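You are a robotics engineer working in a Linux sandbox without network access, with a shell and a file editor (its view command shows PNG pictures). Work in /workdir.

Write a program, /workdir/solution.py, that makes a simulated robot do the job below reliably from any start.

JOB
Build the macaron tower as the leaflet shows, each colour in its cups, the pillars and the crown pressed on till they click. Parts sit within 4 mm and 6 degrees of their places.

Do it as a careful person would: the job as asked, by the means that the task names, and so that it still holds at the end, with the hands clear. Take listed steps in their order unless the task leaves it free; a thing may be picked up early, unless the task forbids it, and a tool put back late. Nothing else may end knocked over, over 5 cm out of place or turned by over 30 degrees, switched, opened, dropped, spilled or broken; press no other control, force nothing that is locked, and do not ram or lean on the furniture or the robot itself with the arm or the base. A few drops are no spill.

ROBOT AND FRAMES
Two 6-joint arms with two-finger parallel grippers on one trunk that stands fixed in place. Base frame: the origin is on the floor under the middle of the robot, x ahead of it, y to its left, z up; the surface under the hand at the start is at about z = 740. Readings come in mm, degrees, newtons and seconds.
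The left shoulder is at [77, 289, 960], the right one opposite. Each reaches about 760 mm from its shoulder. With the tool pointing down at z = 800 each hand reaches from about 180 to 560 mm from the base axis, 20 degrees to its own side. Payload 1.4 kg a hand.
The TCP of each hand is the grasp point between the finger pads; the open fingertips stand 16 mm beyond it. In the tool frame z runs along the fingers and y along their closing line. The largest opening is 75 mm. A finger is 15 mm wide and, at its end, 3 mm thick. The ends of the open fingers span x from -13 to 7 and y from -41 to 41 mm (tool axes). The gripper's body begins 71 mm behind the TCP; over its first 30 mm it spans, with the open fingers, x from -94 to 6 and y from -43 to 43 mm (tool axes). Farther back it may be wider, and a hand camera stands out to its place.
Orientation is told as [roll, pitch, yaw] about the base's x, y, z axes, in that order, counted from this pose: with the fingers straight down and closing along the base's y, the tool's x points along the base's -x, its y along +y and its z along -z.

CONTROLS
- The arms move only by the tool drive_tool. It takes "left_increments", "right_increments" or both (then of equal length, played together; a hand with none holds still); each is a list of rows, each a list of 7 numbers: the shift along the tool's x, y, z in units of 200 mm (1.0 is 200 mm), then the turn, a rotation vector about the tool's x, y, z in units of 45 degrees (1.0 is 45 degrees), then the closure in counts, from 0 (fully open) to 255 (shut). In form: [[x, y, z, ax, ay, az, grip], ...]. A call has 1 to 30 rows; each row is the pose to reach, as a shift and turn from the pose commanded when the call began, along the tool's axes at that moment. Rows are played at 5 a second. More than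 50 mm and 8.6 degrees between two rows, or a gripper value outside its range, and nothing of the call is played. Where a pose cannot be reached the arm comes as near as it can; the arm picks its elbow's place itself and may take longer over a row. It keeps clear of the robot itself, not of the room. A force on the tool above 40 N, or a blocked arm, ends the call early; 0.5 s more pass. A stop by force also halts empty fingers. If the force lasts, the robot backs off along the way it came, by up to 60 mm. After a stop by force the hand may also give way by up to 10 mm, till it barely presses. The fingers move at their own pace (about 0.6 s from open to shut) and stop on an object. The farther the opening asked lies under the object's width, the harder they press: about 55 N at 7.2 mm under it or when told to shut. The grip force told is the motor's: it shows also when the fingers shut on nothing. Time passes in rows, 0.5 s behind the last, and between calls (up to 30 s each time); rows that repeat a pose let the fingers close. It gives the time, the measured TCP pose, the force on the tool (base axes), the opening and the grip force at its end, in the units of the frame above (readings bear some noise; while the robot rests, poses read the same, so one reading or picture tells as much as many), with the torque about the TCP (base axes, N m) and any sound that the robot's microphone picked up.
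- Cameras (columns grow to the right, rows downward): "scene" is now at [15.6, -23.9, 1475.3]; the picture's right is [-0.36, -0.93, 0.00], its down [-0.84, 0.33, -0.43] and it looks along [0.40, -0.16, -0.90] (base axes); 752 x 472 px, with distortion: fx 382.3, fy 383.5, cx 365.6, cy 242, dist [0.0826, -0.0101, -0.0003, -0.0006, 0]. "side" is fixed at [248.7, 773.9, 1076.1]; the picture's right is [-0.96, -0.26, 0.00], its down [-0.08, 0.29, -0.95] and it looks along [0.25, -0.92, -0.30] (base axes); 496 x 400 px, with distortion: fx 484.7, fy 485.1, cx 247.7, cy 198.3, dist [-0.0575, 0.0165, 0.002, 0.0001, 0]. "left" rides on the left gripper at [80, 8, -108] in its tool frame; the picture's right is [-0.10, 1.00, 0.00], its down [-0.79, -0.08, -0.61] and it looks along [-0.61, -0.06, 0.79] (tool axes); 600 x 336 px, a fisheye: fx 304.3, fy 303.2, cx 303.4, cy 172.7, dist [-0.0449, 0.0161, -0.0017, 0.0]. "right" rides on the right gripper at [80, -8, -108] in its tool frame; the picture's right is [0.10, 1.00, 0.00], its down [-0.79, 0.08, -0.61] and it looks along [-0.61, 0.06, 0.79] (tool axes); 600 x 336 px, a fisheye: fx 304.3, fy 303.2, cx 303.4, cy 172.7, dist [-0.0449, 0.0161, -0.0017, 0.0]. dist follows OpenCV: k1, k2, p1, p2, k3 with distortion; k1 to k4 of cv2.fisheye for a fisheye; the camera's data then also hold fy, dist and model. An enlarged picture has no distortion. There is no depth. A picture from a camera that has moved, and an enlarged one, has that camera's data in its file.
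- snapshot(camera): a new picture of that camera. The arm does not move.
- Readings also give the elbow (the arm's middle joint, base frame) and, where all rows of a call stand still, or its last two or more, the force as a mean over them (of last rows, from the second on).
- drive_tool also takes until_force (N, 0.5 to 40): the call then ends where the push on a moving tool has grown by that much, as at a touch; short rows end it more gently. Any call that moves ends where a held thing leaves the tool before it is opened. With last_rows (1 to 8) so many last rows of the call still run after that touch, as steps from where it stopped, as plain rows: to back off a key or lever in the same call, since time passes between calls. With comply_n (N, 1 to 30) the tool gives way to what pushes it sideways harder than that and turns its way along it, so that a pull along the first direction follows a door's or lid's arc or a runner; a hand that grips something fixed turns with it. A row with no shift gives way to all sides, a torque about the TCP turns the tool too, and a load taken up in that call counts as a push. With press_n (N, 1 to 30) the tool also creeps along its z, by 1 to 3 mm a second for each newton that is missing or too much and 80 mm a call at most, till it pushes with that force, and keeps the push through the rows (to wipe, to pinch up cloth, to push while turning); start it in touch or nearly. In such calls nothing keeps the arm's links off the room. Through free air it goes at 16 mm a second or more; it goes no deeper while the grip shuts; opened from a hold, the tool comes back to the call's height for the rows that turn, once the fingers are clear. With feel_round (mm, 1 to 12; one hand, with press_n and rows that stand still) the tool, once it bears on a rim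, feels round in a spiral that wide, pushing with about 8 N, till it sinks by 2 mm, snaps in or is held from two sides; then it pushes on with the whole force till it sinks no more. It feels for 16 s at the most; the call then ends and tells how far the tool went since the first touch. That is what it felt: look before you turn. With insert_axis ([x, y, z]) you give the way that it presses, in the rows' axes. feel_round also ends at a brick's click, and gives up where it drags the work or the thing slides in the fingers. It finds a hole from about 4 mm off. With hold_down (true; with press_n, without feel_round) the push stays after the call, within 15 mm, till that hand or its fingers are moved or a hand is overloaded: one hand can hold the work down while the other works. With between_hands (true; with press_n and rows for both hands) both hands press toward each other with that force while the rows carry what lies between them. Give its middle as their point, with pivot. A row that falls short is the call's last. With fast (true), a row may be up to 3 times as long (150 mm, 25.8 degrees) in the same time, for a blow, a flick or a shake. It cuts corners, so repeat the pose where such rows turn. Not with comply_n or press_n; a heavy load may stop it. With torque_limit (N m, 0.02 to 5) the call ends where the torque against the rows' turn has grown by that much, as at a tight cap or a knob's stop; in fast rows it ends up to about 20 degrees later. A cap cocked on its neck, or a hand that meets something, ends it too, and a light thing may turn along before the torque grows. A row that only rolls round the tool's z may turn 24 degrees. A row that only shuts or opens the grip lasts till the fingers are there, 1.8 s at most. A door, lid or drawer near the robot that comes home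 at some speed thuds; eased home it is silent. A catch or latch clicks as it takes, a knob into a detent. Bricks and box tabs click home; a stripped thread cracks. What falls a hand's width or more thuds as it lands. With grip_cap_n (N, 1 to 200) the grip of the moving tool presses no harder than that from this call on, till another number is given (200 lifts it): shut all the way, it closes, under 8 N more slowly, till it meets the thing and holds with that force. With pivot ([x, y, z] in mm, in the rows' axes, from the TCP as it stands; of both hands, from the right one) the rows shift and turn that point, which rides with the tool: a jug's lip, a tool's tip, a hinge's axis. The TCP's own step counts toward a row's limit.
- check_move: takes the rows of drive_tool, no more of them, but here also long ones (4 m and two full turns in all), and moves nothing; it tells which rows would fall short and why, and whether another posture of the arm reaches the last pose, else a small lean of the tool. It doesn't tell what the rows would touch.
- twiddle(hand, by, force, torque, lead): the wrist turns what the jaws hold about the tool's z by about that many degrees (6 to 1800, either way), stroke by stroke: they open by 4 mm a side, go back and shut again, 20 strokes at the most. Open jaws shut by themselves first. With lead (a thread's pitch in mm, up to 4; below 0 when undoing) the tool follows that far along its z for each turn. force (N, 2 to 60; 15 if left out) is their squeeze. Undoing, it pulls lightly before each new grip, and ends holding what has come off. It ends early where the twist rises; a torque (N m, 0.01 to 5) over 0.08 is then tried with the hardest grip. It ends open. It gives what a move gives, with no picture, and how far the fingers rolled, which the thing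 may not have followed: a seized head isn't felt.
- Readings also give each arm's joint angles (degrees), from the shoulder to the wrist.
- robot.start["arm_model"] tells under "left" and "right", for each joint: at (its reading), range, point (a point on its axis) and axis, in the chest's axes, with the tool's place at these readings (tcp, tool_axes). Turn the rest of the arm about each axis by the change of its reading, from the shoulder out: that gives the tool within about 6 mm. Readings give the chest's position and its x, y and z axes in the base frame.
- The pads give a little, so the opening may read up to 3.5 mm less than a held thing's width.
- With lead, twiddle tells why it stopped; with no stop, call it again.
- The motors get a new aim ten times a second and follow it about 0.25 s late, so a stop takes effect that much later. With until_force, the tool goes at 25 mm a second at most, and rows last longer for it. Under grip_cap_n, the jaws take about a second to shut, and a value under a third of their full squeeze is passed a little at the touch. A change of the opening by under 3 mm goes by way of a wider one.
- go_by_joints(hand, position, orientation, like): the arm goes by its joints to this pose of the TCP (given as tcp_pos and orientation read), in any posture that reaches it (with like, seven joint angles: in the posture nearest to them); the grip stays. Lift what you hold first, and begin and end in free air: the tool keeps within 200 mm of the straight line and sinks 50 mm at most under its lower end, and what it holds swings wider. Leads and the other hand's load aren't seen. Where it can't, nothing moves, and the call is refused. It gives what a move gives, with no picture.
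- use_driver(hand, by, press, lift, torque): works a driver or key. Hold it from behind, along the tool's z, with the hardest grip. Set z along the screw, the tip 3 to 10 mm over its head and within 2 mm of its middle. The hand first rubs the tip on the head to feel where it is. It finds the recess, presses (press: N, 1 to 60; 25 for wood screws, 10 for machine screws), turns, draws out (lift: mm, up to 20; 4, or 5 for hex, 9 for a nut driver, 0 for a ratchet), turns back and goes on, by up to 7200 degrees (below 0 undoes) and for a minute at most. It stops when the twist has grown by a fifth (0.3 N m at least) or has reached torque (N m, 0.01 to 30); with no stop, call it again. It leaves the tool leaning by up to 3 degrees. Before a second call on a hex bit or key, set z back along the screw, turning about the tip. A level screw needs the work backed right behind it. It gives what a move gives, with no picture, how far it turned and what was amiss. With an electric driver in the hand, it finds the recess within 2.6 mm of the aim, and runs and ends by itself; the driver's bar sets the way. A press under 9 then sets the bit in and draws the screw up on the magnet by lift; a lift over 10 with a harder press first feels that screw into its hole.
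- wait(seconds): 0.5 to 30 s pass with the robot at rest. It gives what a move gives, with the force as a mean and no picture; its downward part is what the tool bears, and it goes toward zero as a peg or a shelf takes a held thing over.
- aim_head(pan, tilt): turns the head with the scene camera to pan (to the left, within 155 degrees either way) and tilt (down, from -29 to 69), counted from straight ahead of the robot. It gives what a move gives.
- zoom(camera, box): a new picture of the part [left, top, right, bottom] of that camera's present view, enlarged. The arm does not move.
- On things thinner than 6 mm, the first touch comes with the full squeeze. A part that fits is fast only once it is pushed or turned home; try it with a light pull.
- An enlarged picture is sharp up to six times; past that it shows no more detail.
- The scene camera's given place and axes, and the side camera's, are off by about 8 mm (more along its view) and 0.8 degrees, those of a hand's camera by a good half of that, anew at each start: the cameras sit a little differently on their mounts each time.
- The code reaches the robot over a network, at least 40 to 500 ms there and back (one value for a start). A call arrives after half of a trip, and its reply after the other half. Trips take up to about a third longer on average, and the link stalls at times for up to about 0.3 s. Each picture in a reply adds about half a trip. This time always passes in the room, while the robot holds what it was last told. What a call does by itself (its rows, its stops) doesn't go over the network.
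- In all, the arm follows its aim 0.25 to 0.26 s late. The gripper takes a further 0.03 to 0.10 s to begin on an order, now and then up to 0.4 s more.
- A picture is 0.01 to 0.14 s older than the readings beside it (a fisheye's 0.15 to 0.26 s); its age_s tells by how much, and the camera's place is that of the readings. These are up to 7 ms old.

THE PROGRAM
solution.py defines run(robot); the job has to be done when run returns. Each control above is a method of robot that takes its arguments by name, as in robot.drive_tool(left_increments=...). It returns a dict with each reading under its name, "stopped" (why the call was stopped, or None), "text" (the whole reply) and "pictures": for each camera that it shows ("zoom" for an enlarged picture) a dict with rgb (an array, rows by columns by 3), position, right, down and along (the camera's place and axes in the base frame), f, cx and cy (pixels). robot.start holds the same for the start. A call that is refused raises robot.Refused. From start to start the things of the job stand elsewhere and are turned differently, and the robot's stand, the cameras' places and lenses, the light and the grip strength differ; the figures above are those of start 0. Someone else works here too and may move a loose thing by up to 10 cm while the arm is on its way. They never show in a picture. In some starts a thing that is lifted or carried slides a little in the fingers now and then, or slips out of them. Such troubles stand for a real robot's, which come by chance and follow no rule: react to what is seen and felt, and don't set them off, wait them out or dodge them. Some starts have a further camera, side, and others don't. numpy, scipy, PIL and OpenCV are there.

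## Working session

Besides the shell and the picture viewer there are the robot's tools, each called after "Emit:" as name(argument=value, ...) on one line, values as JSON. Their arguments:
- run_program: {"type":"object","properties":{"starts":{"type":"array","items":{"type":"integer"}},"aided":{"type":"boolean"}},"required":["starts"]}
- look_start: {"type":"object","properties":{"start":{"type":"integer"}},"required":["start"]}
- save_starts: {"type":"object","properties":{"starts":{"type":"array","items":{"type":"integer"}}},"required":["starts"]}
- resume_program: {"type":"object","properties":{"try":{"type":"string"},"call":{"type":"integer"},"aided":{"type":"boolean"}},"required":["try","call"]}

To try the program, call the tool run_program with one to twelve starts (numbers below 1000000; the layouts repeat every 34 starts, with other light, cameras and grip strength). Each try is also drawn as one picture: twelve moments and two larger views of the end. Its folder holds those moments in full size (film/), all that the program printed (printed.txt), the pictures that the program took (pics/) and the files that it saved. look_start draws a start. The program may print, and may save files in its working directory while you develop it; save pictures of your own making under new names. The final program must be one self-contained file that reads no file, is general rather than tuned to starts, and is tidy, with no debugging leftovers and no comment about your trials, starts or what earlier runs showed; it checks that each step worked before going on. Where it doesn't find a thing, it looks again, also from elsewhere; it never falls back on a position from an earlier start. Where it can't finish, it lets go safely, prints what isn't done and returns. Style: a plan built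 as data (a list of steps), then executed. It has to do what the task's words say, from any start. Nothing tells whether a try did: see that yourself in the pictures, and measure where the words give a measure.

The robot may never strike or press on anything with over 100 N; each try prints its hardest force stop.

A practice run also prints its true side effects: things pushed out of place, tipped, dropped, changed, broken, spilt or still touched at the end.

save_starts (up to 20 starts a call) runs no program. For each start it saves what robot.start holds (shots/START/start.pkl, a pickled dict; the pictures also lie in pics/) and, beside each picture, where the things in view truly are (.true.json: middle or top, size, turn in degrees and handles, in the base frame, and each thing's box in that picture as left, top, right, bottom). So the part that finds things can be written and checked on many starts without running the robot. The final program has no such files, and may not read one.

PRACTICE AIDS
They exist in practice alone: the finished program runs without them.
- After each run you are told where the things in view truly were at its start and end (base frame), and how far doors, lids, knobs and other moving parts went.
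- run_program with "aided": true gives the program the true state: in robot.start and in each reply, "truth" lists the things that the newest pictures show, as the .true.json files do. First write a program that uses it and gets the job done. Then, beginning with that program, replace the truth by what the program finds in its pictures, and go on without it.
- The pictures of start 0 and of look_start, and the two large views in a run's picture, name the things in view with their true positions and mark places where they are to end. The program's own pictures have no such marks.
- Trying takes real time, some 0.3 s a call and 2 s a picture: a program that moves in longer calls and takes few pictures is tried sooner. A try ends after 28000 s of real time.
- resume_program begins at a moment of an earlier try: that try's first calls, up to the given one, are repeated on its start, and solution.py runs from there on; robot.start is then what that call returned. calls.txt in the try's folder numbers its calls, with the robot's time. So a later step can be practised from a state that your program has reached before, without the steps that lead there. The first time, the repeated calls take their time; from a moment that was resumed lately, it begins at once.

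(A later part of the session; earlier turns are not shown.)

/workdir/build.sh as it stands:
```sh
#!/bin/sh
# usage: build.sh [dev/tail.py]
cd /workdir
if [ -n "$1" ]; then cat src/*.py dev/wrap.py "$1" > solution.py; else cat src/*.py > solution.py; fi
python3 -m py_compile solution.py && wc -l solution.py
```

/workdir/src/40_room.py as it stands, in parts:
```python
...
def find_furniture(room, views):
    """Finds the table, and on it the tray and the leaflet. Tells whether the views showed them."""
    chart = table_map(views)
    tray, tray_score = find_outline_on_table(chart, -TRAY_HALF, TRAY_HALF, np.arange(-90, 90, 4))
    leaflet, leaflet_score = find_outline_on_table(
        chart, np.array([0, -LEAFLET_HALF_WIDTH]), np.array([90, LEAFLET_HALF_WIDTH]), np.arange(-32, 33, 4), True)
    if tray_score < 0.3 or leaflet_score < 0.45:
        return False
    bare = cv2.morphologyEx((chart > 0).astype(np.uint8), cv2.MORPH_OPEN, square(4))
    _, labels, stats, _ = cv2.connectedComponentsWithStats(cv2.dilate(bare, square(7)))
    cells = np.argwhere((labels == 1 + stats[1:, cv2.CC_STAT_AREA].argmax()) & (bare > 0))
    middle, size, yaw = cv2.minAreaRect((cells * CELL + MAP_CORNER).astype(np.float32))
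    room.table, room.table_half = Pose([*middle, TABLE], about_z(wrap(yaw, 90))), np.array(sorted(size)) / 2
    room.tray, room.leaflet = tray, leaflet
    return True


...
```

```bash
cd /workdir && cat src/80_build.py
```

```text
# ---------------------------------------------------------------------------------------------- building

ATTEMPTS = 12
CLOSE_BOX = [190, 20, 415, 245]
PIN_LENGTH = 14.0
DROP = 3.5
MOST_OFF = (2.0, 2.3, 2.6, 2.9, 3.2)     # how far off a macaron may sit, from attempt to attempt
PECKS = [np.zeros(3)] + [toward(angle) * radius for radius in (1.8, 3.4) for angle in range(0, 360, 60)]


def place_for(step, room):
    """Where a step's part belongs."""
    action, _, host_name, *cup = step
    host = room.one(host_name)
    if action == "fill":
        offset = toward(cup[0]) * host.shape.cup_circle + UP * host.shape.floor
    else:
        offset = UP * host.shape.seat
    return Pose(host.pose.at(offset), room.one("base").pose.R)


class Builder:
    def __init__(self, robot):
        self.room, readings = Room(), dict(robot.start)
        self.hands = right, left = [Hand(robot, name, readings, self.room) for name in ("right", "left")]
        right.other, left.other = left, right
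        self.done, self.lost_at, self.rolls = {}, None, ROLLS

    # ---- seeing

    def look(self, hand):
        view = hand.look()
        review(self.room, view)
        return view

    def views_of(self, hand, thing, first=None):
        """Pictures of a thing: from the given pose if that may show it, then from other sides."""
        if first and self.room.is_in_sight(first.at(hand.mount.p), thing.pose.p):
            if np.linalg.norm(hand.pose.p - first.p) > 6:
                hand.travel(first)
            yield self.look(hand)
        for distances, rolls in (((210, 250, 300), (0, 60, -60, 90, -90)), ((330, 400), (-70, 70, 0))):
            for pose, _ in viewpoints(hand, thing.pose.p, distances, rolls, (0, 15, -12, 30, 42), 15):
                hand.travel(pose)
                yield self.look(hand)
                break

    def lose(self, thing):
        self.room.things.remove(thing)
        self.lost_at = np.array([*thing.pose.p[:2], self.room.ground(thing.pose.p)])

    def locate(self, hand, thing, first):
        """Finds out just where a loose thing is."""
        for view in self.views_of(hand, thing, first):
            if flat_distance(thing.pose.p, self.room.deck.pose.p) < 100:
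                sight_tower(self.room, view)
            for reach in (6, 16):
                fit = sight(self.room, view, thing, [reach, reach, 2, 1, 1, reach], reach)
                if fit.good and filled(view, thing.name, fit.pose, self.room.around(fit.pose.p, [thing])) > 0.5:
                    thing.pose = upright(fit.pose)
                    return
        self.lose(thing)
        raise Trouble(f"the {thing.name} is not where it was")

    def sight_load(self, view):
        """Corrects how the load lies in the fingers."""
        hand, load = view.hand, view.hand.load
        if load.shape.colour != "white":
            view = hand.look(CLOSE_BOX)
        for spread, reach in (([1.5, 0.5, 1.5, 0.5, 2, 1], 3.0), ([6, 1, 6, 2, 8, 8], 10.0)):
            fit = fit_part(view, load.name, load.pose, spread, self.room.around(load.pose.p, [load]), reach, view.tool.R)
            if fit.good:
                load.pose, hand.hold = fit.pose, view.tool.inverse() @ fit.pose
                return
        raise Trouble(f"the {load.name} does not show between the fingers")

    def find_tower(self, hand):
        """Looks for the tower from farther off, in case it has been shifted."""
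        for roll in (0, 50, -50):
            view = look_at(hand, self.room.one("base").pose.p, rolls=(roll,))
            if view and (sight_tower(self.room, view) or seek_tower(self.room, view)):
                return

    def search(self, names):
        """Looks for missing things: round the place where one was lost, then over the whole table. After a search
        in vain, the next one is made from other sides."""
        looks = [(hand, np.array([x, y, TABLE]), self.rolls) for hand in self.hands for x, y in SEARCH[hand.name]]
        if self.lost_at is not None:
            nearest = min(self.hands, key=lambda hand: flat_distance(SHOULDER[hand.name], self.lost_at))
            looks = [(nearest, self.lost_at, (roll,)) for roll in (0, 70, -70)] + looks
        views = []
        for hand, point, rolls in looks:
            if not any(missing(self.room)[name] for name in names):
                return
            hand.other.park()
            views = [*views[-2:], *filter(None, [look_at(hand, point, rolls=rolls)])]
            find_missing(self.room, views, ON_EDGE)
        self.rolls = np.roll(self.rolls, -1)

    # ---- handling

    def grasp(self, thing, way):
        hand, grip, expected = way.hand, GRIPS[thing.name], thing.pose
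        hand.other.park()
        if abs(hand.opening - grip.width - PLAY) > 2:
            hand.set_opening(grip.width + PLAY)
        self.locate(hand, thing, raised(expected @ way.grasp, grip.rise))
        if flat_distance(expected.p, thing.pose.p) > 12 or abs(wrap(expected.yaw - thing.pose.yaw)) > 8:
            raise Trouble(f"the {thing.name} has been moved")
        grasp = thing.pose @ way.grasp
        hover = raised(grasp, grip.rise)
        if flat_distance(hand.pose.p, hover.p) > 15 or rows_between(hand.pose, hover) > 1:
            hand.travel(hover)
        hand.lower(grasp)
        hand.set_opening(0, grip_cap_n=grip.force)
        if not -5 < hand.opening - grip.width < 4:
            hand.snag(f"the fingers did not close on the {thing.name}")
        jolt = hand.pose.p - grasp.p
        hold = hand.pose.inverse() @ thing.pose.shifted(jolt - np.clip(jolt, -8, 8))
        hand.load, hand.hold, thing.host = thing, hold.shifted([0, -hold.at(UP * grip.low)[1], 0]), None

    def take(self, thing, way):
        self.grasp(thing, way)
        way.hand.rise(GRIPS[thing.name].rise)

    def let_go(self, hand):
        thing, grip = hand.load, GRIPS[hand.load.name]
        hand.set_opening(grip.width + PLAY)
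        thing.pose, hand.load = upright(thing.pose), None
        hand.rise(grip.rise)

    def put_down(self, hand, goal):
        hand.travel(goal.shifted(40 * UP) @ hand.hold.inverse())
        depth = 12
        with contextlib.suppress(Trouble):
            self.sight_load(self.look(hand))
            depth = 3
        tool = goal @ hand.hold.inverse()
        hand.glide(tool.shifted(12 * UP))
        hand.glide(tool.shifted(-depth * UP), 0.2, touching=True)
        if hand.pose.p[2] > tool.p[2] + 14:
            hand.snag(f"something is under the {hand.load.name}")
        self.let_go(hand)

    def drag(self, thing, way):
        hand, expected = way.hand, thing.pose
        hand.other.park()
        hand.set_opening(0, grip_cap_n=25)
        self.locate(hand, thing, (expected @ way.grasp).shifted(45 * UP))
        if flat_distance(expected.p, thing.pose.p) > 12:
            raise Trouble(f"the {thing.name} has been moved")
        touch, pull = thing.pose @ way.grasp, way.goal.p - expected.p
        hand.travel(touch.shifted(35 * UP))
        hand.glide(touch.shifted(12 * UP), 0.2)
        hand.settle(touch.shifted(12 * UP), 3.0)
        start = touch.shifted(-DRAG_PRESS * UP)
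        hand.glide(start, 0.2, touching=True)
        hand.glide(start.shifted(pull), 0.12, start, touching=True)
        thing.name = ON_EDGE.get(thing.name, thing.name)
        thing.pose = thing.pose.shifted((pull - DRAG_SLIP * unit(pull)) * [1, 1, 0])
        hand.rise(45)
        with contextlib.suppress(Trouble):
            self.locate(hand, thing, hand.pose)

    def line_up(self, step, way, height):
        """Brings the load above its place. Gives the tool's pose with the load in that place."""
        hand = way.hand
        hand.travel(way.goal.shifted(height * UP) @ hand.hold.inverse())
        view = self.look(hand)
        self.sight_load(view)
        if not sight_tower(self.room, view) and step[0] != "stack":
            hand.snags.append(hand.pose)
            self.find_tower(hand)
            raise Trouble("the tower does not show where it was")
        return Pose(place_for(step, self.room).p, way.goal.R) @ hand.hold.inverse()

    def fill(self, step, way):
        """A macaron is dropped the last bit into a tier, which gives way to it; elsewhere it is nestled in."""
        hand, goal = way.hand, self.line_up(step, way, 35)
        hand.lower(goal.shifted(DROP * UP), 1.2)
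        if "tier" not in step[2]:
            middle = Pose((goal @ hand.hold).p)
            path = [hand.joints_near(Pose(middle.p - 6 * UP, about_z(angle)) @ middle.inverse() @ goal)
                    for angle in (0, 4, 0, -4, 0)]
            hand.follow([hand.joints] + path, 0.25, touching=True)

    def thread(self, hand, goal, top):
        """Lowers the load over a pin whose tip it meets at a height above its goal, feeling about for the hole.
        Gives the goal at which it went over."""
        for peck in PECKS:
            above = goal.shifted(peck + (top + 4) * UP)
            hand.glide(above)
            hand.settle(above, 1.0)
            hand.glide(goal.shifted(peck + (top - 10) * UP), 0.1, touching=True)
            if hand.pose.p[2] < goal.p[2] + top - 6:
                return goal.shifted(peck)
        hand.snag(f"the {hand.load.name} does not go over its pin")

    def press(self, step, way):
        hand = way.hand
        hand.clicked = False
        goal = self.thread(hand, self.line_up(step, way, 55), PIN_LENGTH)
        hand.push(goal, (5, 10, 15, 21, 28), lambda: hand.clicked)

    def stack(self, step, way):
        hand = way.hand
        goal = self.thread(hand, self.line_up(step, way, 60), PIN_LENGTH + hand.load.shape.seat)
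        hand.push(goal, (1, 7, 14), lambda: hand.pose.p[2] < goal.p[2] + 5)

    def untwist(self, most_twist):
        """Turns the top plate back where it has been turned, by the macarons that sit in it."""
        for step, thing in reversed(self.done.items()):
            deck, twist = self.room.deck, self.room.twist
            if abs(twist) > most_twist and thing.host is deck and thing.name in FLAVOURS:
                way = Planner(self.hands, thing).direct(thing.pose)
                if way:
                    back = about_z(-np.clip(twist + np.sign(twist), -15, 15))
                    self.grasp(thing, way)
                    way.hand.glide(Pose(deck.pose.p, back) @ Pose(-deck.pose.p) @ way.hand.pose, 0.1, touching=True)
                    self.let_go(way.hand)
                    self.inspect(step, way.hand, thing, MOST_OFF[-1])

    def sight_in_cup(self, hand, thing, place):
        """Finds a macaron where it was let go, or in the middle of its cup. Tells whether it showed."""
        view, others = hand.look(CLOSE_BOX), self.room.around(place.p, [thing])
        fit = max((fit_part(view, thing.name, guess, [3, 3, 0.3, 0.5, 0.5, 0.1], others)
                   for guess in (Pose([*thing.pose.p[:2], place.p[2]]), place)), key=lambda fit: fit.share * fit.good)
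        if fit.good:
            thing.pose = upright(fit.pose)
        return fit.good

    def inspect(self, step, hand, thing, most_off):
        """Makes sure that a part sits in its place, and from then on counts it as part of the tower."""
        host, is_macaron = self.room.one(step[2]), step[0] == "fill"
        if not is_macaron:
            thing.pose, thing.host = place_for(step, self.room), host
        for view in self.views_of(hand, thing, hand.pose):
            if sight_tower(self.room, view):
                place = place_for(step, self.room)
                if not is_macaron and sight(self.room, view, thing, [3, 3, 3, 0.5, 0.5, 1], 4.0).good:
                    return
                if is_macaron and self.sight_in_cup(hand, thing, place):
                    if flat_distance(thing.pose.p, place.p) > most_off:
                        raise Trouble(f"the {thing.name} macaron sits askew")
                    thing.host = host
                    return
        self.lose(thing)
        raise Trouble(f"the {thing.name} is not to be seen in its place")

    # ---- the steps

    def move(self, thing, way):
        if way.dragged:
            self.drag(thing, way)
        else:
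            self.take(thing, way)
            self.put_down(way.hand, way.goal)

    def in_the_way(self, thing, method, goal):
        """The fewest neighbours without which a method of moving the thing would work."""
        neighbours = sorted((other for other in self.room.things if other is not thing and not other.built
                             and flat_distance(other.pose.p, thing.pose.p) < 190 + other.shape.radius),
                            key=lambda other: flat_distance(other.pose.p, thing.pose.p))
        if not method(Planner(self.hands, thing, neighbours), goal):
            return []
        for other in neighbours[::-1]:
            if method(Planner(self.hands, thing, set(neighbours) - {other}), goal):
                neighbours.remove(other)
        return neighbours

    def moves_for(self, thing, goal):
        """Moves that would help to bring a thing nearer, as (thing, method), the surest first."""
        obstacles = []
        for method in [Planner.topple] if thing.name in ON_EDGE else [Planner.carry, Planner.drag, Planner.reach_for]:
            yield thing, method
            for other in self.in_the_way(thing, method, goal):
                obstacles.append(other)
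                yield other, Planner.carry
        yield from itertools.product(obstacles, (Planner.drag, Planner.reach_for))

    def bring_nearer(self, thing, goal):
        for moved, method in self.moves_for(thing, goal):
            way = method(Planner(self.hands, moved), goal)
            if way:
                return self.move(moved, way)
        raise Trouble(f"the {thing.name} is out of reach")

    def make_room(self):
        """Carries away whatever the growing tower would put out of reach."""
        future = Room()
        future.things.append(self.room.one("base"))
        for step in PLAN:
            goal = place_for(step, future)
            for thing in self.room.loose(step[1]) if step in self.to_do[1:] else []:
                if flat_distance(thing.pose.p, goal.p) < 200 + thing.shape.radius:
                    planner = Planner(self.hands, thing)
                    planner.others += future.things
                    hemmed_in = planner.sites(thing.pose)
                    way = not planner.way(hemmed_in, hemmed_in, EASY_SLANTS) and planner.carry(goal)
                    if way:
                        self.move(thing, way)
            future.things.append(Thing(step[1], goal))

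    def fetch(self, step):
        """Takes up a step's part, after bringing it nearer where needed. Gives the way to its place."""
        name = step[1]
        for _ in range(20):
            self.search([name])
            if missing(self.room)[name]:
                raise Trouble(f"the {name} is not to be seen")
            goal = place_for(step, self.room)
            fallen = [thing for thing in self.room.things if thing.name in ON_EDGE]
            things = sorted(self.room.loose(name), key=lambda thing: flat_distance(thing.pose.p, goal.p))
            for thing in [] if fallen else things:
                way = Planner(self.hands, thing).direct(goal)
                if way:
                    self.take(thing, way)
                    return way
            self.bring_nearer(min(fallen or things, key=lambda thing: thing.pose.p[0]), goal)
        raise Trouble(f"the {name} does not come within reach")

    def attempt(self, step, most_off):
        self.make_room()
        way = self.fetch(step)
        thing = way.hand.load
        getattr(self, step[0])(step, way)
        self.let_go(way.hand)
        self.inspect(step, way.hand, thing, most_off)
        self.done[step] = thing
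        self.untwist(2.5 if step[2] == self.room.deck.name and step[0] == "fill" else 4.5)

    def free_hands(self):
        """Leaves each hand open and empty, above the work."""
        for hand in self.hands:
            if hand.load and hand.opening < GRIPS[hand.load.name].width - 8:
                self.lose(hand.load)
                hand.load = None
            if not hand.load and hand.grip == 255:
                hand.set_opening(max(hand.opening + PLAY, 40))
            if hand.clearance()(hand.joints) < 15:
                hand.glide(raised(hand.pose, 45))
            if hand.load:
                self.put_down(hand, Planner(self.hands, hand.load).aside(hand))

    @property
    def to_do(self):
        return [step for step in PLAN if step not in self.done or not self.done[step].built]

    def carry_out(self):
        """Works through the plan. A step that does not come off is tried again."""
        tries, in_trouble = Counter(), False
        while self.to_do:
            step = self.to_do[0]
            tries[step] += 1
            try:
                if in_trouble:
                    self.free_hands()
                self.attempt(step, MOST_OFF[min(tries[step], len(MOST_OFF)) - 1])
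                in_trouble = False
            except Trouble:
                in_trouble = True
                if tries[step] >= ATTEMPTS:
                    raise

    def build(self):
        survey(self.room, *self.hands)
        self.search(list(missing(self.room)))
        base = self.room.one("base")
        base.pose = Pose(base.pose.p, about_z(-90 + wrap(base.pose.yaw + 90, 60)))
        self.carry_out()

    def withdraw(self):
        """Puts down whatever is held, and takes both hands away from the work."""
        for _ in range(3):
            with contextlib.suppress(Trouble):
                self.free_hands()
                for hand in self.hands:
                    hand.park()
                return
        print("The hands could not be taken back to their rest.")


def run(robot):
    builder = Builder(robot)
    try:
        builder.build()
        print("The tower is built.")
    except Trouble as trouble:
        print(f"Stopped, since {trouble}. Not done:", "; ".join(" ".join(map(str, step)) for step in builder.to_do))
    finally:
        builder.withdraw()
```

```bash
cd /workdir && sed -i 's/if tray_score < 0.3 or leaflet_score < 0.45:/if tray_score < 0.25 or leaflet_score < 0.42:/' src/40_room.py && cat dev/cfg.py && ./build.sh dev/full.py && cp -r src bak/src_8
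```

```text
2206 solution.py
```

Emit:
run_program(starts=[23,26,29,14,28,30,32,33,6,11,16,21], aided=true)

```text
start 23: the program ran to its end; ended at 347 s after 143 calls; force stops 0; side effects: none; picture: runs/037_start23/film.png
truly, at the start (base frame, mm): tower base middle [375.0, -214.0, 762.0], turned 172.0 degrees; large tier middle [401.0, -583.0, 751.0], turned -91.0 degrees; small tier middle [587.0, -649.0, 751.0], turned -173.0 degrees; pink display macaron middle [547.0, -131.0, 753.0], turned -134.0 degrees; yellow display macaron middle [484.0, 134.0, 757.0], turned -169.0 degrees; pink display macaron middle [593.0, 211.0, 753.0], turned 48.0 degrees; yellow display macaron middle [355.0, 60.0, 757.0], turned -153.0 degrees; pink display macaron middle [734.0, -33.0, 753.0], turned -38.0 degrees; yellow display macaron middle [734.0, 116.0, 753.0], turned -123.0 degrees; green display macaron middle [634.0, 63.0, 757.0], turned 16.0 degrees; brown display macaron middle [550.0, 124.0, 757.0], turned -18.0 degrees; green display macaron middle [634.0, 133.0, 757.0], turned -95.0 degrees; brown display macaron middle [310.0, 202.0, 753.0], turned 14.0 degrees; purple display macaron middle [400.0, 200.0, 753.0], turned -96.0 degrees; purple display macaron middle [503.0, -38.0, 757.0], turned -33.0 degrees; purple display macaron middle [534.0, -237.0, 753.0], turned -14.0 degrees
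truly, at the end (base frame, mm): tower base middle [375.0, -214.0, 762.0], turned 172.0 degrees; large tier middle [401.0, -583.0, 751.0], turned -91.0 degrees; small tier middle [587.0, -649.0, 751.0], turned -173.0 degrees; pink display macaron middle [401.0, -277.0, 771.0], turned 111.0 degrees; yellow display macaron middle [350.0, -152.0, 771.0], turned 152.0 degrees; pink display macaron middle [417.0, -161.0, 771.0], turned 8.0 degrees; yellow display macaron middle [441.0, -224.0, 771.0], turned 170.0 degrees; pink display macaron middle [731.0, -19.0, 753.0], turned -35.0 degrees; yellow display macaron middle [734.0, 116.0, 753.0], turned -123.0 degrees; green display macaron middle [634.0, 63.0, 757.0], turned 16.0 degrees; brown display macaron middle [550.0, 124.0, 757.0], turned -18.0 degrees; green display macaron middle [634.0, 133.0, 757.0], turned -95.0 degrees; brown display macaron middle [310.0, 202.0, 753.0], turned 14.0 degrees; purple display macaron middle [400.0, 200.0, 753.0], turned -96.0 degrees; purple display macaron middle [503.0, -38.0, 757.0], turned -33.0 degrees; purple display macaron middle [534.0, -237.0, 753.0], turned -14.0 degrees
EXC Trouble('the pink is out of reach')
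calls 144 wall 1149 in robot 678

start 26: the program ran to its end; ended at 1114 s after 515 calls; force stops 0; side effects: none; picture: runs/037_start26/film.png
truly, at the start (base frame, mm): tower base middle [410.0, -255.0, 762.0], turned -90.0 degrees; large tier middle [382.0, -584.0, 751.0], turned 126.0 degrees; small tier middle [629.0, -663.0, 751.0], turned 42.0 degrees; pink display macaron middle [235.0, -14.0, 755.0], turned -84.0 degrees; yellow display macaron middle [367.0, 48.0, 757.0], turned 2.0 degrees; pink display macaron middle [593.0, -41.0, 758.0], turned 48.0 degrees; yellow display macaron middle [434.0, -18.0, 757.0], turned -76.0 degrees; pink display macaron middle [482.0, -112.0, 753.0], turned -179.0 degrees; yellow display macaron middle [514.0, -35.0, 757.0], turned -147.0 degrees; green display macaron middle [504.0, 108.0, 757.0], turned 174.0 degrees; brown display macaron middle [337.0, 121.0, 757.0], turned 97.0 degrees; green display macaron middle [398.0, 199.0, 753.0], turned -57.0 degrees; brown display macaron middle [659.0, 138.0, 753.0], turned -49.0 degrees; purple display macaron middle [276.0, 232.0, 753.0], turned 41.0 degrees; purple display macaron middle [496.0, 207.0, 753.0], turned 84.0 degrees; purple display macaron middle [323.0, -103.0, 753.0], turned 72.0 degrees
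truly, at the end (base frame, mm): tower base middle [410.0, -255.0, 762.0], turned -90.0 degrees; large tier middle [410.0, -255.0, 833.0], turned -180.0 degrees; small tier middle [410.0, -256.0, 891.0], turned 30.0 degrees; pink display macaron middle [351.0, -221.0, 771.0], turned -52.0 degrees; yellow display macaron middle [350.0, -289.0, 771.0], turned -73.0 degrees; pink display macaron middle [469.0, -221.0, 771.0], turned 38.0 degrees; yellow display macaron middle [410.0, -187.0, 771.0], turned -136.0 degrees; pink display macaron middle [410.0, -323.0, 771.0], turned 124.0 degrees; yellow display macaron middle [469.0, -290.0, 771.0], turned 125.0 degrees; green display macaron middle [373.0, -218.0, 840.0], turned 116.0 degrees; brown display macaron middle [447.0, -218.0, 840.0], turned 24.0 degrees; green display macaron middle [447.0, -292.0, 840.0], turned -132.0 degrees; brown display macaron middle [373.0, -292.0, 840.0], turned -97.0 degrees; purple display macaron middle [431.0, -218.0, 898.0], turned 5.0 degrees; purple display macaron middle [367.0, -256.0, 898.0], turned 15.0 degrees; purple display macaron middle [432.0, -292.0, 898.0], turned -61.0 degrees
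calls 516 wall 2157 in robot 1991

start 29: the program ran to its end; ended at 1665 s after 764 calls; force stops 0; side effects: none; picture: runs/037_start29/film.png
truly, at the start (base frame, mm): tower base middle [521.0, -111.0, 762.0], turned -90.0 degrees; large tier middle [444.0, -404.0, 751.0], turned -84.0 degrees; small tier middle [673.0, -507.0, 751.0], turned 144.0 degrees; pink display macaron middle [368.0, 363.0, 753.0], turned 81.0 degrees; yellow display macaron middle [371.0, -206.0, 753.0], turned -85.0 degrees; pink display macaron middle [552.0, 27.0, 753.0], turned 85.0 degrees; yellow display macaron middle [493.0, 348.0, 753.0], turned 35.0 degrees; pink display macaron middle [775.0, 287.0, 753.0], turned 139.0 degrees; yellow display macaron middle [648.0, 179.0, 757.0], turned 60.0 degrees; green display macaron middle [781.0, 139.0, 753.0], turned -77.0 degrees; brown display macaron middle [380.0, -10.0, 753.0], turned -80.0 degrees; green display macaron middle [392.0, 196.0, 757.0], turned -34.0 degrees; brown display macaron middle [572.0, 159.0, 757.0], turned -14.0 degrees; purple display macaron middle [474.0, 32.0, 753.0], turned -112.0 degrees; purple display macaron middle [663.0, 284.0, 757.0], turned -157.0 degrees; purple display macaron middle [466.0, 177.0, 757.0], turned 70.0 degrees
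truly, at the end (base frame, mm): tower base middle [521.0, -111.0, 762.0], turned -90.0 degrees; large tier middle [522.0, -111.0, 833.0], turned 90.0 degrees; small tier middle [521.0, -111.0, 891.0], turned 150.0 degrees; pink display macaron middle [581.0, -77.0, 771.0], turned 10.0 degrees; yellow display macaron middle [580.0, -145.0, 771.0], turned -86.0 degrees; pink display macaron middle [521.0, -180.0, 771.0], turned 64.0 degrees; yellow display macaron middle [463.0, -145.0, 771.0], turned -21.0 degrees; pink display macaron middle [463.0, -77.0, 771.0], turned 93.0 degrees; yellow display macaron middle [522.0, -43.0, 771.0], turned 30.0 degrees; green display macaron middle [485.0, -74.0, 840.0], turned -40.0 degrees; brown display macaron middle [559.0, -74.0, 840.0], turned -96.0 degrees; green display macaron middle [558.0, -148.0, 840.0], turned -64.0 degrees; brown display macaron middle [485.0, -148.0, 840.0], turned 31.0 degrees; purple display macaron middle [542.0, -148.0, 898.0], turned -143.0 degrees; purple display macaron middle [478.0, -111.0, 898.0], turned 138.0 degrees; purple display macaron middle [543.0, -74.0, 898.0], turned -21.0 degrees
calls 765 wall 2911 in robot 2720

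start 14: the program ran to its end; ended at 487 s after 200 calls; force stops 0; side effects: none; picture: runs/037_start14/film.png
truly, at the start (base frame, mm): tower base middle [317.0, -274.0, 762.0], turned -92.0 degrees; large tier middle [225.0, -527.0, 751.0], turned -80.0 degrees; small tier middle [434.0, -693.0, 751.0], turned 167.0 degrees; pink display macaron middle [197.0, 207.0, 753.0], turned 173.0 degrees; yellow display macaron middle [210.0, -17.0, 757.0], turned 89.0 degrees; pink display macaron middle [265.0, 227.0, 753.0], turned 30.0 degrees; yellow display macaron middle [388.0, -115.0, 753.0], turned 116.0 degrees; pink display macaron middle [535.0, 115.0, 755.0], turned -102.0 degrees; yellow display macaron middle [548.0, 210.0, 753.0], turned -1.0 degrees; green display macaron middle [311.0, 66.0, 757.0], turned -162.0 degrees; brown display macaron middle [493.0, 51.0, 757.0], turned 172.0 degrees; green display macaron middle [401.0, 218.0, 753.0], turned 24.0 degrees; brown display macaron middle [232.0, -124.0, 753.0], turned 83.0 degrees; purple display macaron middle [383.0, -1.0, 757.0], turned -65.0 degrees; purple display macaron middle [290.0, -28.0, 757.0], turned 52.0 degrees; purple display macaron middle [308.0, -122.0, 753.0], turned -43.0 degrees
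truly, at the end (base frame, mm): tower base middle [317.0, -274.0, 762.0], turned -92.0 degrees; large tier middle [225.0, -527.0, 751.0], turned -80.0 degrees; small tier middle [434.0, -693.0, 751.0], turned 167.0 degrees; pink display macaron middle [377.0, -242.0, 771.0], turned 140.0 degrees; yellow display macaron middle [319.0, -206.0, 771.0], turned 101.0 degrees; pink display macaron middle [315.0, -342.0, 771.0], turned -77.0 degrees; yellow display macaron middle [375.0, -310.0, 771.0], turned 114.0 degrees; pink display macaron middle [258.0, -237.0, 771.0], turned 178.0 degrees; yellow display macaron middle [257.0, -306.0, 771.0], turned 28.0 degrees; green display macaron middle [311.0, 66.0, 757.0], turned -162.0 degrees; brown display macaron middle [493.0, 51.0, 757.0], turned 172.0 degrees; green display macaron middle [401.0, 218.0, 753.0], turned 24.0 degrees; brown display macaron middle [232.0, -124.0, 753.0], turned 83.0 degrees; purple display macaron middle [383.0, -1.0, 757.0], turned -65.0 degrees; purple display macaron middle [290.0, -28.0, 757.0], turned 52.0 degrees; purple display macaron middle [308.0, -122.0, 753.0], turned -43.0 degrees
EXC Trouble('the long pillar is out of reach')
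calls 201 wall 1120 in robot 953

start 28: the program ran to its end; ended at 1121 s after 528 calls; force stops 0; side effects: none; picture: runs/037_start28/film.png
truly, at the start (base frame, mm): tower base middle [410.0, -205.0, 762.0], turned -90.0 degrees; large tier middle [368.0, -556.0, 751.0], turned -67.0 degrees; small tier middle [587.0, -602.0, 751.0], turned 73.0 degrees; pink display macaron middle [289.0, 267.0, 753.0], turned 148.0 degrees; yellow display macaron middle [457.0, 29.0, 757.0], turned 3.0 degrees; pink display macaron middle [376.0, 37.0, 757.0], turned -163.0 degrees; yellow display macaron middle [235.0, 25.0, 755.0], turned -37.0 degrees; pink display macaron middle [448.0, 250.0, 753.0], turned -7.0 degrees; yellow display macaron middle [590.0, 127.0, 757.0], turned 83.0 degrees; green display macaron middle [234.0, 120.0, 755.0], turned -84.0 degrees; brown display macaron middle [551.0, 17.0, 757.0], turned 92.0 degrees; green display macaron middle [358.0, 290.0, 753.0], turned -171.0 degrees; brown display macaron middle [572.0, 228.0, 754.0], turned -104.0 degrees; purple display macaron middle [301.0, 125.0, 757.0], turned 111.0 degrees; purple display macaron middle [327.0, -69.0, 753.0], turned -177.0 degrees; purple display macaron middle [692.0, 75.0, 753.0], turned 52.0 degrees
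truly, at the end (base frame, mm): tower base middle [410.0, -205.0, 762.0], turned -90.0 degrees; large tier middle [410.0, -205.0, 833.0], turned 2.0 degrees; small tier middle [410.0, -205.0, 891.0], turned 150.0 degrees; pink display macaron middle [469.0, -171.0, 771.0], turned 63.0 degrees; yellow display macaron middle [469.0, -239.0, 771.0], turned 80.0 degrees; pink display macaron middle [410.0, -273.0, 771.0], turned 123.0 degrees; yellow display macaron middle [410.0, -137.0, 771.0], turned -5.0 degrees; pink display macaron middle [351.0, -171.0, 771.0], turned -67.0 degrees; yellow display macaron middle [351.0, -239.0, 771.0], turned -10.0 degrees; green display macaron middle [448.0, -241.0, 840.0], turned -141.0 degrees; brown display macaron middle [446.0, -167.0, 840.0], turned 32.0 degrees; green display macaron middle [372.0, -169.0, 840.0], turned 129.0 degrees; brown display macaron middle [374.0, -243.0, 840.0], turned 80.0 degrees; purple display macaron middle [431.0, -168.0, 898.0], turned 98.0 degrees; purple display macaron middle [431.0, -242.0, 898.0], turned 65.0 degrees; purple display macaron middle [367.0, -205.0, 898.0], turned -21.0 degrees
calls 529 wall 2182 in robot 2026

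start 30: the program ran to its end; ended at 1029 s after 513 calls; force stops 0; side effects: none; picture: runs/037_start30/film.png
truly, at the start (base frame, mm): tower base middle [424.0, -217.0, 762.0], turned -93.0 degrees; large tier middle [331.0, -602.0, 751.0], turned -5.0 degrees; small tier middle [551.0, -647.0, 751.0], turned 98.0 degrees; pink display macaron middle [258.0, -139.0, 753.0], turned -58.0 degrees; yellow display macaron middle [313.0, 151.0, 757.0], turned -90.0 degrees; pink display macaron middle [475.0, 243.0, 753.0], turned 85.0 degrees; yellow display macaron middle [496.0, -65.0, 753.0], turned -147.0 degrees; pink display macaron middle [426.0, 51.0, 757.0], turned 108.0 degrees; yellow display macaron middle [529.0, 165.0, 757.0], turned -77.0 degrees; green display macaron middle [285.0, 276.0, 753.0], turned -176.0 degrees; brown display macaron middle [442.0, 120.0, 757.0], turned -24.0 degrees; green display macaron middle [674.0, 31.0, 753.0], turned -15.0 degrees; brown display macaron middle [635.0, 137.0, 755.0], turned -133.0 degrees; purple display macaron middle [422.0, -57.0, 753.0], turned 25.0 degrees; purple display macaron middle [376.0, 228.0, 754.0], turned -76.0 degrees; purple display macaron middle [281.0, -52.0, 753.0], turned 100.0 degrees
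truly, at the end (base frame, mm): tower base middle [424.0, -217.0, 762.0], turned -93.0 degrees; large tier middle [424.0, -217.0, 833.0], turned 87.0 degrees; small tier middle [424.0, -217.0, 891.0], turned 148.0 degrees; pink display macaron middle [420.0, -285.0, 771.0], turned -107.0 degrees; yellow display macaron middle [427.0, -150.0, 771.0], turned -18.0 degrees; pink display macaron middle [367.0, -181.0, 771.0], turned 37.0 degrees; yellow display macaron middle [481.0, -254.0, 771.0], turned 117.0 degrees; pink display macaron middle [484.0, -186.0, 771.0], turned -30.0 degrees; yellow display macaron middle [363.0, -248.0, 771.0], turned -97.0 degrees; green display macaron middle [459.0, -255.0, 840.0], turned 92.0 degrees; brown display macaron middle [462.0, -182.0, 840.0], turned -57.0 degrees; green display macaron middle [389.0, -179.0, 840.0], turned -15.0 degrees; brown display macaron middle [386.0, -252.0, 840.0], turned 149.0 degrees; purple display macaron middle [444.0, -255.0, 898.0], turned -38.0 degrees; purple display macaron middle [381.0, -216.0, 898.0], turned -81.0 degrees; purple display macaron middle [447.0, -181.0, 898.0], turned 158.0 degrees
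calls 514 wall 2063 in robot 1895

start 32: the program ran to its end; ended at 1142 s after 591 calls; force stops 0; side effects: none; picture: runs/037_start32/film.png
truly, at the start (base frame, mm): tower base middle [464.0, -147.0, 762.0], turned -87.0 degrees; large tier middle [384.0, -522.0, 751.0], turned -80.0 degrees; small tier middle [680.0, -552.0, 751.0], turned 176.0 degrees; pink display macaron middle [453.0, 169.0, 757.0], turned 54.0 degrees; yellow display macaron middle [729.0, 82.0, 753.0], turned -45.0 degrees; pink display macaron middle [324.0, 304.0, 753.0], turned -142.0 degrees; yellow display macaron middle [612.0, 103.0, 757.0], turned -168.0 degrees; pink display macaron middle [284.0, 164.0, 755.0], turned -100.0 degrees; yellow display macaron middle [462.0, 313.0, 753.0], turned -174.0 degrees; green display macaron middle [317.0, -14.0, 753.0], turned -13.0 degrees; brown display macaron middle [651.0, 306.0, 753.0], turned 148.0 degrees; green display macaron middle [619.0, 212.0, 757.0], turned -90.0 degrees; brown display macaron middle [713.0, 184.0, 753.0], turned 21.0 degrees; purple display macaron middle [457.0, 76.0, 757.0], turned -70.0 degrees; purple display macaron middle [470.0, 1.0, 753.0], turned -165.0 degrees; purple display macaron middle [328.0, 82.0, 757.0], turned -33.0 degrees
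truly, at the end (base frame, mm): tower base middle [465.0, -147.0, 762.0], turned -87.0 degrees; large tier middle [464.0, -147.0, 833.0], turned 5.0 degrees; small tier middle [464.0, -147.0, 891.0], turned 154.0 degrees; pink display macaron middle [404.0, -116.0, 771.0], turned 9.0 degrees; yellow display macaron middle [408.0, -184.0, 771.0], turned -102.0 degrees; pink display macaron middle [522.0, -110.0, 771.0], turned 70.0 degrees; yellow display macaron middle [461.0, -79.0, 771.0], turned 149.0 degrees; pink display macaron middle [467.0, -215.0, 771.0], turned 98.0 degrees; yellow display macaron middle [525.0, -178.0, 771.0], turned 153.0 degrees; green display macaron middle [504.0, -180.0, 840.0], turned -120.0 degrees; brown display macaron middle [498.0, -107.0, 840.0], turned 166.0 degrees; green display macaron middle [424.0, -113.0, 840.0], turned -86.0 degrees; brown display macaron middle [431.0, -187.0, 840.0], turned -53.0 degrees; purple display macaron middle [483.0, -108.0, 898.0], turned -107.0 degrees; purple display macaron middle [488.0, -182.0, 898.0], turned -176.0 degrees; purple display macaron middle [421.0, -150.0, 898.0], turned -121.0 degrees
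calls 592 wall 2198 in robot 2035

start 33: the program ran to its end; ended at 1085 s after 581 calls; force stops 0; side effects: none; picture: runs/037_start33/film.png
truly, at the start (base frame, mm): tower base middle [460.0, -300.0, 762.0], turned 4.0 degrees; large tier middle [377.0, -645.0, 751.0], turned -178.0 degrees; small tier middle [607.0, -668.0, 751.0], turned 18.0 degrees; pink display macaron middle [483.0, -37.0, 757.0], turned -152.0 degrees; yellow display macaron middle [695.0, -40.0, 753.0], turned -118.0 degrees; pink display macaron middle [616.0, -25.0, 757.0], turned -97.0 degrees; yellow display macaron middle [285.0, 36.0, 755.0], turned 79.0 degrees; pink display macaron middle [438.0, -146.0, 753.0], turned -151.0 degrees; yellow display macaron middle [455.0, 211.0, 753.0], turned -121.0 degrees; green display macaron middle [378.0, 44.0, 757.0], turned 124.0 degrees; brown display macaron middle [329.0, -25.0, 757.0], turned -90.0 degrees; green display macaron middle [710.0, 86.0, 753.0], turned 77.0 degrees; brown display macaron middle [489.0, 34.0, 757.0], turned -147.0 degrees; purple display macaron middle [388.0, 118.0, 757.0], turned 84.0 degrees; purple display macaron middle [727.0, 209.0, 753.0], turned -21.0 degrees; purple display macaron middle [347.0, -111.0, 753.0], turned 147.0 degrees
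truly, at the end (base frame, mm): tower base middle [460.0, -300.0, 762.0], turned 4.0 degrees; large tier middle [460.0, -300.0, 833.0], turned -115.0 degrees; small tier middle [460.0, -300.0, 891.0], turned 124.0 degrees; pink display macaron middle [527.0, -295.0, 771.0], turned 123.0 degrees; yellow display macaron middle [392.0, -305.0, 771.0], turned -120.0 degrees; pink display macaron middle [421.0, -244.0, 771.0], turned -133.0 degrees; yellow display macaron middle [498.0, -356.0, 771.0], turned 56.0 degrees; pink display macaron middle [430.0, -361.0, 771.0], turned 168.0 degrees; yellow display macaron middle [489.0, -239.0, 771.0], turned 168.0 degrees; green display macaron middle [478.0, -349.0, 840.0], turned 39.0 degrees; brown display macaron middle [509.0, -283.0, 840.0], turned -115.0 degrees; green display macaron middle [442.0, -252.0, 840.0], turned 52.0 degrees; brown display macaron middle [411.0, -318.0, 840.0], turned -175.0 degrees; purple display macaron middle [495.0, -276.0, 898.0], turned 16.0 degrees; purple display macaron middle [421.0, -282.0, 898.0], turned -126.0 degrees; purple display macaron middle [464.0, -344.0, 899.0], turned -149.0 degrees
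calls 582 wall 2134 in robot 2023

start 6: the program ran to its end; ended at 1260 s after 633 calls; force stops 0; side effects: none; picture: runs/037_start6/film.png
truly, at the start (base frame, mm): tower base middle [510.0, -113.0, 762.0], turned -84.0 degrees; large tier middle [410.0, -415.0, 751.0], turned -180.0 degrees; small tier middle [631.0, -488.0, 751.0], turned 126.0 degrees; pink display macaron middle [690.0, 209.0, 757.0], turned 126.0 degrees; yellow display macaron middle [342.0, -238.0, 753.0], turned -136.0 degrees; pink display macaron middle [494.0, 247.0, 757.0], turned 57.0 degrees; yellow display macaron middle [476.0, 38.0, 753.0], turned 161.0 degrees; pink display macaron middle [598.0, 226.0, 757.0], turned 123.0 degrees; yellow display macaron middle [492.0, 354.0, 753.0], turned -152.0 degrees; green display macaron middle [692.0, 106.0, 757.0], turned -52.0 degrees; brown display macaron middle [771.0, 125.0, 753.0], turned -111.0 degrees; green display macaron middle [603.0, 327.0, 753.0], turned -23.0 degrees; brown display macaron middle [387.0, 365.0, 753.0], turned -70.0 degrees; purple display macaron middle [415.0, 157.0, 757.0], turned 154.0 degrees; purple display macaron middle [354.0, -109.0, 753.0], turned -133.0 degrees; purple display macaron middle [626.0, 140.0, 757.0], turned 17.0 degrees
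truly, at the end (base frame, mm): tower base middle [510.0, -113.0, 762.0], turned -84.0 degrees; large tier middle [510.0, -113.0, 833.0], turned 96.0 degrees; small tier middle [510.0, -113.0, 891.0], turned 157.0 degrees; pink display macaron middle [448.0, -85.0, 771.0], turned 59.0 degrees; yellow display macaron middle [503.0, -46.0, 771.0], turned -23.0 degrees; pink display macaron middle [518.0, -180.0, 771.0], turned -69.0 degrees; yellow display macaron middle [572.0, -140.0, 771.0], turned 139.0 degrees; pink display macaron middle [565.0, -73.0, 771.0], turned 61.0 degrees; yellow display macaron middle [455.0, -153.0, 771.0], turned 144.0 degrees; green display macaron middle [470.0, -81.0, 840.0], turned -1.0 degrees; brown display macaron middle [478.0, -154.0, 840.0], turned 99.0 degrees; green display macaron middle [550.0, -146.0, 840.0], turned 160.0 degrees; brown display macaron middle [543.0, -73.0, 840.0], turned -152.0 degrees; purple display macaron middle [527.0, -74.0, 898.0], turned 130.0 degrees; purple display macaron middle [536.0, -148.0, 898.0], turned -140.0 degrees; purple display macaron middle [468.0, -119.0, 898.0], turned -34.0 degrees
calls 634 wall 2334 in robot 2193

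start 11: the program ran to its end; ended at 1717 s after 860 calls; force stops 0; side effects: none; picture: runs/037_start11/film.png
truly, at the start (base frame, mm): tower base middle [484.0, -179.0, 762.0], turned -91.0 degrees; large tier middle [439.0, -603.0, 751.0], turned -91.0 degrees; small tier middle [719.0, -622.0, 751.0], turned 35.0 degrees; pink display macaron middle [387.0, 185.0, 757.0], turned 55.0 degrees; yellow display macaron middle [495.0, 5.0, 757.0], turned 0.0 degrees; pink display macaron middle [335.0, 63.0, 755.0], turned 168.0 degrees; yellow display macaron middle [404.0, 98.0, 757.0], turned -82.0 degrees; pink display macaron middle [600.0, 28.0, 757.0], turned 38.0 degrees; yellow display macaron middle [586.0, 257.0, 753.0], turned 13.0 degrees; green display macaron middle [542.0, 98.0, 757.0], turned 22.0 degrees; brown display macaron middle [778.0, 177.0, 753.0], turned -12.0 degrees; green display macaron middle [753.0, 109.0, 753.0], turned -120.0 degrees; brown display macaron middle [666.0, 30.0, 757.0], turned 99.0 degrees; purple display macaron middle [417.0, 265.0, 753.0], turned -153.0 degrees; purple display macaron middle [499.0, 267.0, 753.0], turned -155.0 degrees; purple display macaron middle [604.0, 116.0, 757.0], turned 0.0 degrees
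truly, at the end (base frame, mm): tower base middle [484.0, -179.0, 762.0], turned -91.0 degrees; large tier middle [484.0, -178.0, 833.0], turned 90.0 degrees; small tier middle [484.0, -178.0, 891.0], turned 30.0 degrees; pink display macaron middle [543.0, -145.0, 771.0], turned -5.0 degrees; yellow display macaron middle [543.0, -214.0, 771.0], turned -14.0 degrees; pink display macaron middle [484.0, -246.0, 771.0], turned 153.0 degrees; yellow display macaron middle [485.0, -110.0, 771.0], turned -99.0 degrees; pink display macaron middle [426.0, -144.0, 771.0], turned 37.0 degrees; yellow display macaron middle [425.0, -212.0, 771.0], turned 178.0 degrees; green display macaron middle [521.0, -215.0, 840.0], turned -101.0 degrees; brown display macaron middle [447.0, -215.0, 840.0], turned -70.0 degrees; green display macaron middle [447.0, -142.0, 840.0], turned 77.0 degrees; brown display macaron middle [521.0, -142.0, 840.0], turned 54.0 degrees; purple display macaron middle [505.0, -216.0, 898.0], turned -28.0 degrees; purple display macaron middle [506.0, -141.0, 898.0], turned 88.0 degrees; purple display macaron middle [441.0, -178.0, 898.0], turned -60.0 degrees
calls 861 wall 3143 in robot 2952

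start 16: the program ran to its end; ended at 1445 s after 733 calls; force stops 0; side effects: none; picture: runs/037_start16/film.png
truly, at the start (base frame, mm): tower base middle [493.0, -147.0, 762.0], turned -172.0 degrees; large tier middle [425.0, -446.0, 751.0], turned -156.0 degrees; small tier middle [667.0, -618.0, 751.0], turned -148.0 degrees; pink display macaron middle [427.0, 328.0, 753.0], turned -69.0 degrees; yellow display macaron middle [473.0, 76.0, 757.0], turned -90.0 degrees; pink display macaron middle [781.0, 159.0, 753.0], turned 42.0 degrees; yellow display macaron middle [386.0, 55.0, 757.0], turned 153.0 degrees; pink display macaron middle [577.0, 208.0, 757.0], turned 72.0 degrees; yellow display macaron middle [416.0, 145.0, 757.0], turned 173.0 degrees; green display macaron middle [473.0, 143.0, 757.0], turned -90.0 degrees; brown display macaron middle [560.0, 134.0, 757.0], turned -21.0 degrees; green display macaron middle [674.0, 210.0, 757.0], turned -90.0 degrees; brown display macaron middle [682.0, 72.0, 757.0], turned 120.0 degrees; purple display macaron middle [573.0, 329.0, 753.0], turned -109.0 degrees; purple display macaron middle [488.0, 8.0, 753.0], turned 24.0 degrees; purple display macaron middle [500.0, 300.0, 753.0], turned 72.0 degrees
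truly, at the end (base frame, mm): tower base middle [493.0, -147.0, 762.0], turned -172.0 degrees; large tier middle [493.0, -147.0, 833.0], turned -112.0 degrees; small tier middle [493.0, -147.0, 891.0], turned 8.0 degrees; pink display macaron middle [467.0, -210.0, 771.0], turned -136.0 degrees; yellow display macaron middle [535.0, -200.0, 771.0], turned -142.0 degrees; pink display macaron middle [451.0, -93.0, 771.0], turned -1.0 degrees; yellow display macaron middle [519.0, -84.0, 771.0], turned -93.0 degrees; pink display macaron middle [560.0, -138.0, 771.0], turned -146.0 degrees; yellow display macaron middle [426.0, -157.0, 771.0], turned 85.0 degrees; green display macaron middle [513.0, -195.0, 840.0], turned -114.0 degrees; brown display macaron middle [541.0, -127.0, 840.0], turned -103.0 degrees; green display macaron middle [473.0, -99.0, 840.0], turned -85.0 degrees; brown display macaron middle [445.0, -167.0, 840.0], turned 98.0 degrees; purple display macaron middle [453.0, -131.0, 898.0], turned 125.0 degrees; purple display macaron middle [499.0, -190.0, 898.0], turned -59.0 degrees; purple display macaron middle [526.0, -121.0, 898.0], turned -54.0 degrees
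calls 734 wall 2623 in robot 2432

start 21: the program ran to its end; ended at 1047 s after 540 calls; force stops 0; side effects: none; picture: runs/037_start21/film.png
truly, at the start (base frame, mm): tower base middle [430.0, -259.0, 762.0], turned -89.0 degrees; large tier middle [407.0, -661.0, 751.0], turned -170.0 degrees; small tier middle [623.0, -664.0, 751.0], turned -146.0 degrees; pink display macaron middle [367.0, 108.0, 757.0], turned 145.0 degrees; yellow display macaron middle [495.0, 221.0, 753.0], turned 114.0 degrees; pink display macaron middle [569.0, 197.0, 753.0], turned 109.0 degrees; yellow display macaron middle [351.0, -22.0, 757.0], turned -90.0 degrees; pink display macaron middle [353.0, 39.0, 757.0], turned -112.0 degrees; yellow display macaron middle [617.0, 110.0, 757.0], turned 3.0 degrees; green display macaron middle [285.0, 135.0, 755.0], turned 168.0 degrees; brown display macaron middle [730.0, -18.0, 753.0], turned -100.0 degrees; green display macaron middle [729.0, 153.0, 753.0], turned -125.0 degrees; brown display macaron middle [435.0, 115.0, 757.0], turned -106.0 degrees; purple display macaron middle [320.0, -92.0, 753.0], turned 62.0 degrees; purple display macaron middle [521.0, 49.0, 757.0], turned -157.0 degrees; purple display macaron middle [463.0, -112.0, 753.0], turned 174.0 degrees
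truly, at the end (base frame, mm): tower base middle [430.0, -259.0, 762.0], turned -89.0 degrees; large tier middle [430.0, -259.0, 833.0], turned 180.0 degrees; small tier middle [430.0, -259.0, 891.0], turned -89.0 degrees; pink display macaron middle [488.0, -224.0, 771.0], turned 9.0 degrees; yellow display macaron middle [429.0, -191.0, 771.0], turned 67.0 degrees; pink display macaron middle [371.0, -226.0, 771.0], turned 65.0 degrees; yellow display macaron middle [490.0, -292.0, 771.0], turned -45.0 degrees; pink display macaron middle [430.0, -327.0, 771.0], turned -144.0 degrees; yellow display macaron middle [372.0, -294.0, 771.0], turned -40.0 degrees; green display macaron middle [466.0, -296.0, 840.0], turned -178.0 degrees; brown display macaron middle [393.0, -296.0, 840.0], turned -176.0 degrees; green display macaron middle [393.0, -222.0, 840.0], turned 129.0 degrees; brown display macaron middle [467.0, -223.0, 840.0], turned -149.0 degrees; purple display macaron middle [451.0, -222.0, 898.0], turned 80.0 degrees; purple display macaron middle [387.0, -260.0, 898.0], turned 174.0 degrees; purple display macaron middle [452.0, -296.0, 898.0], turned 101.0 degrees
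calls 541 wall 2052 in robot 1929
```

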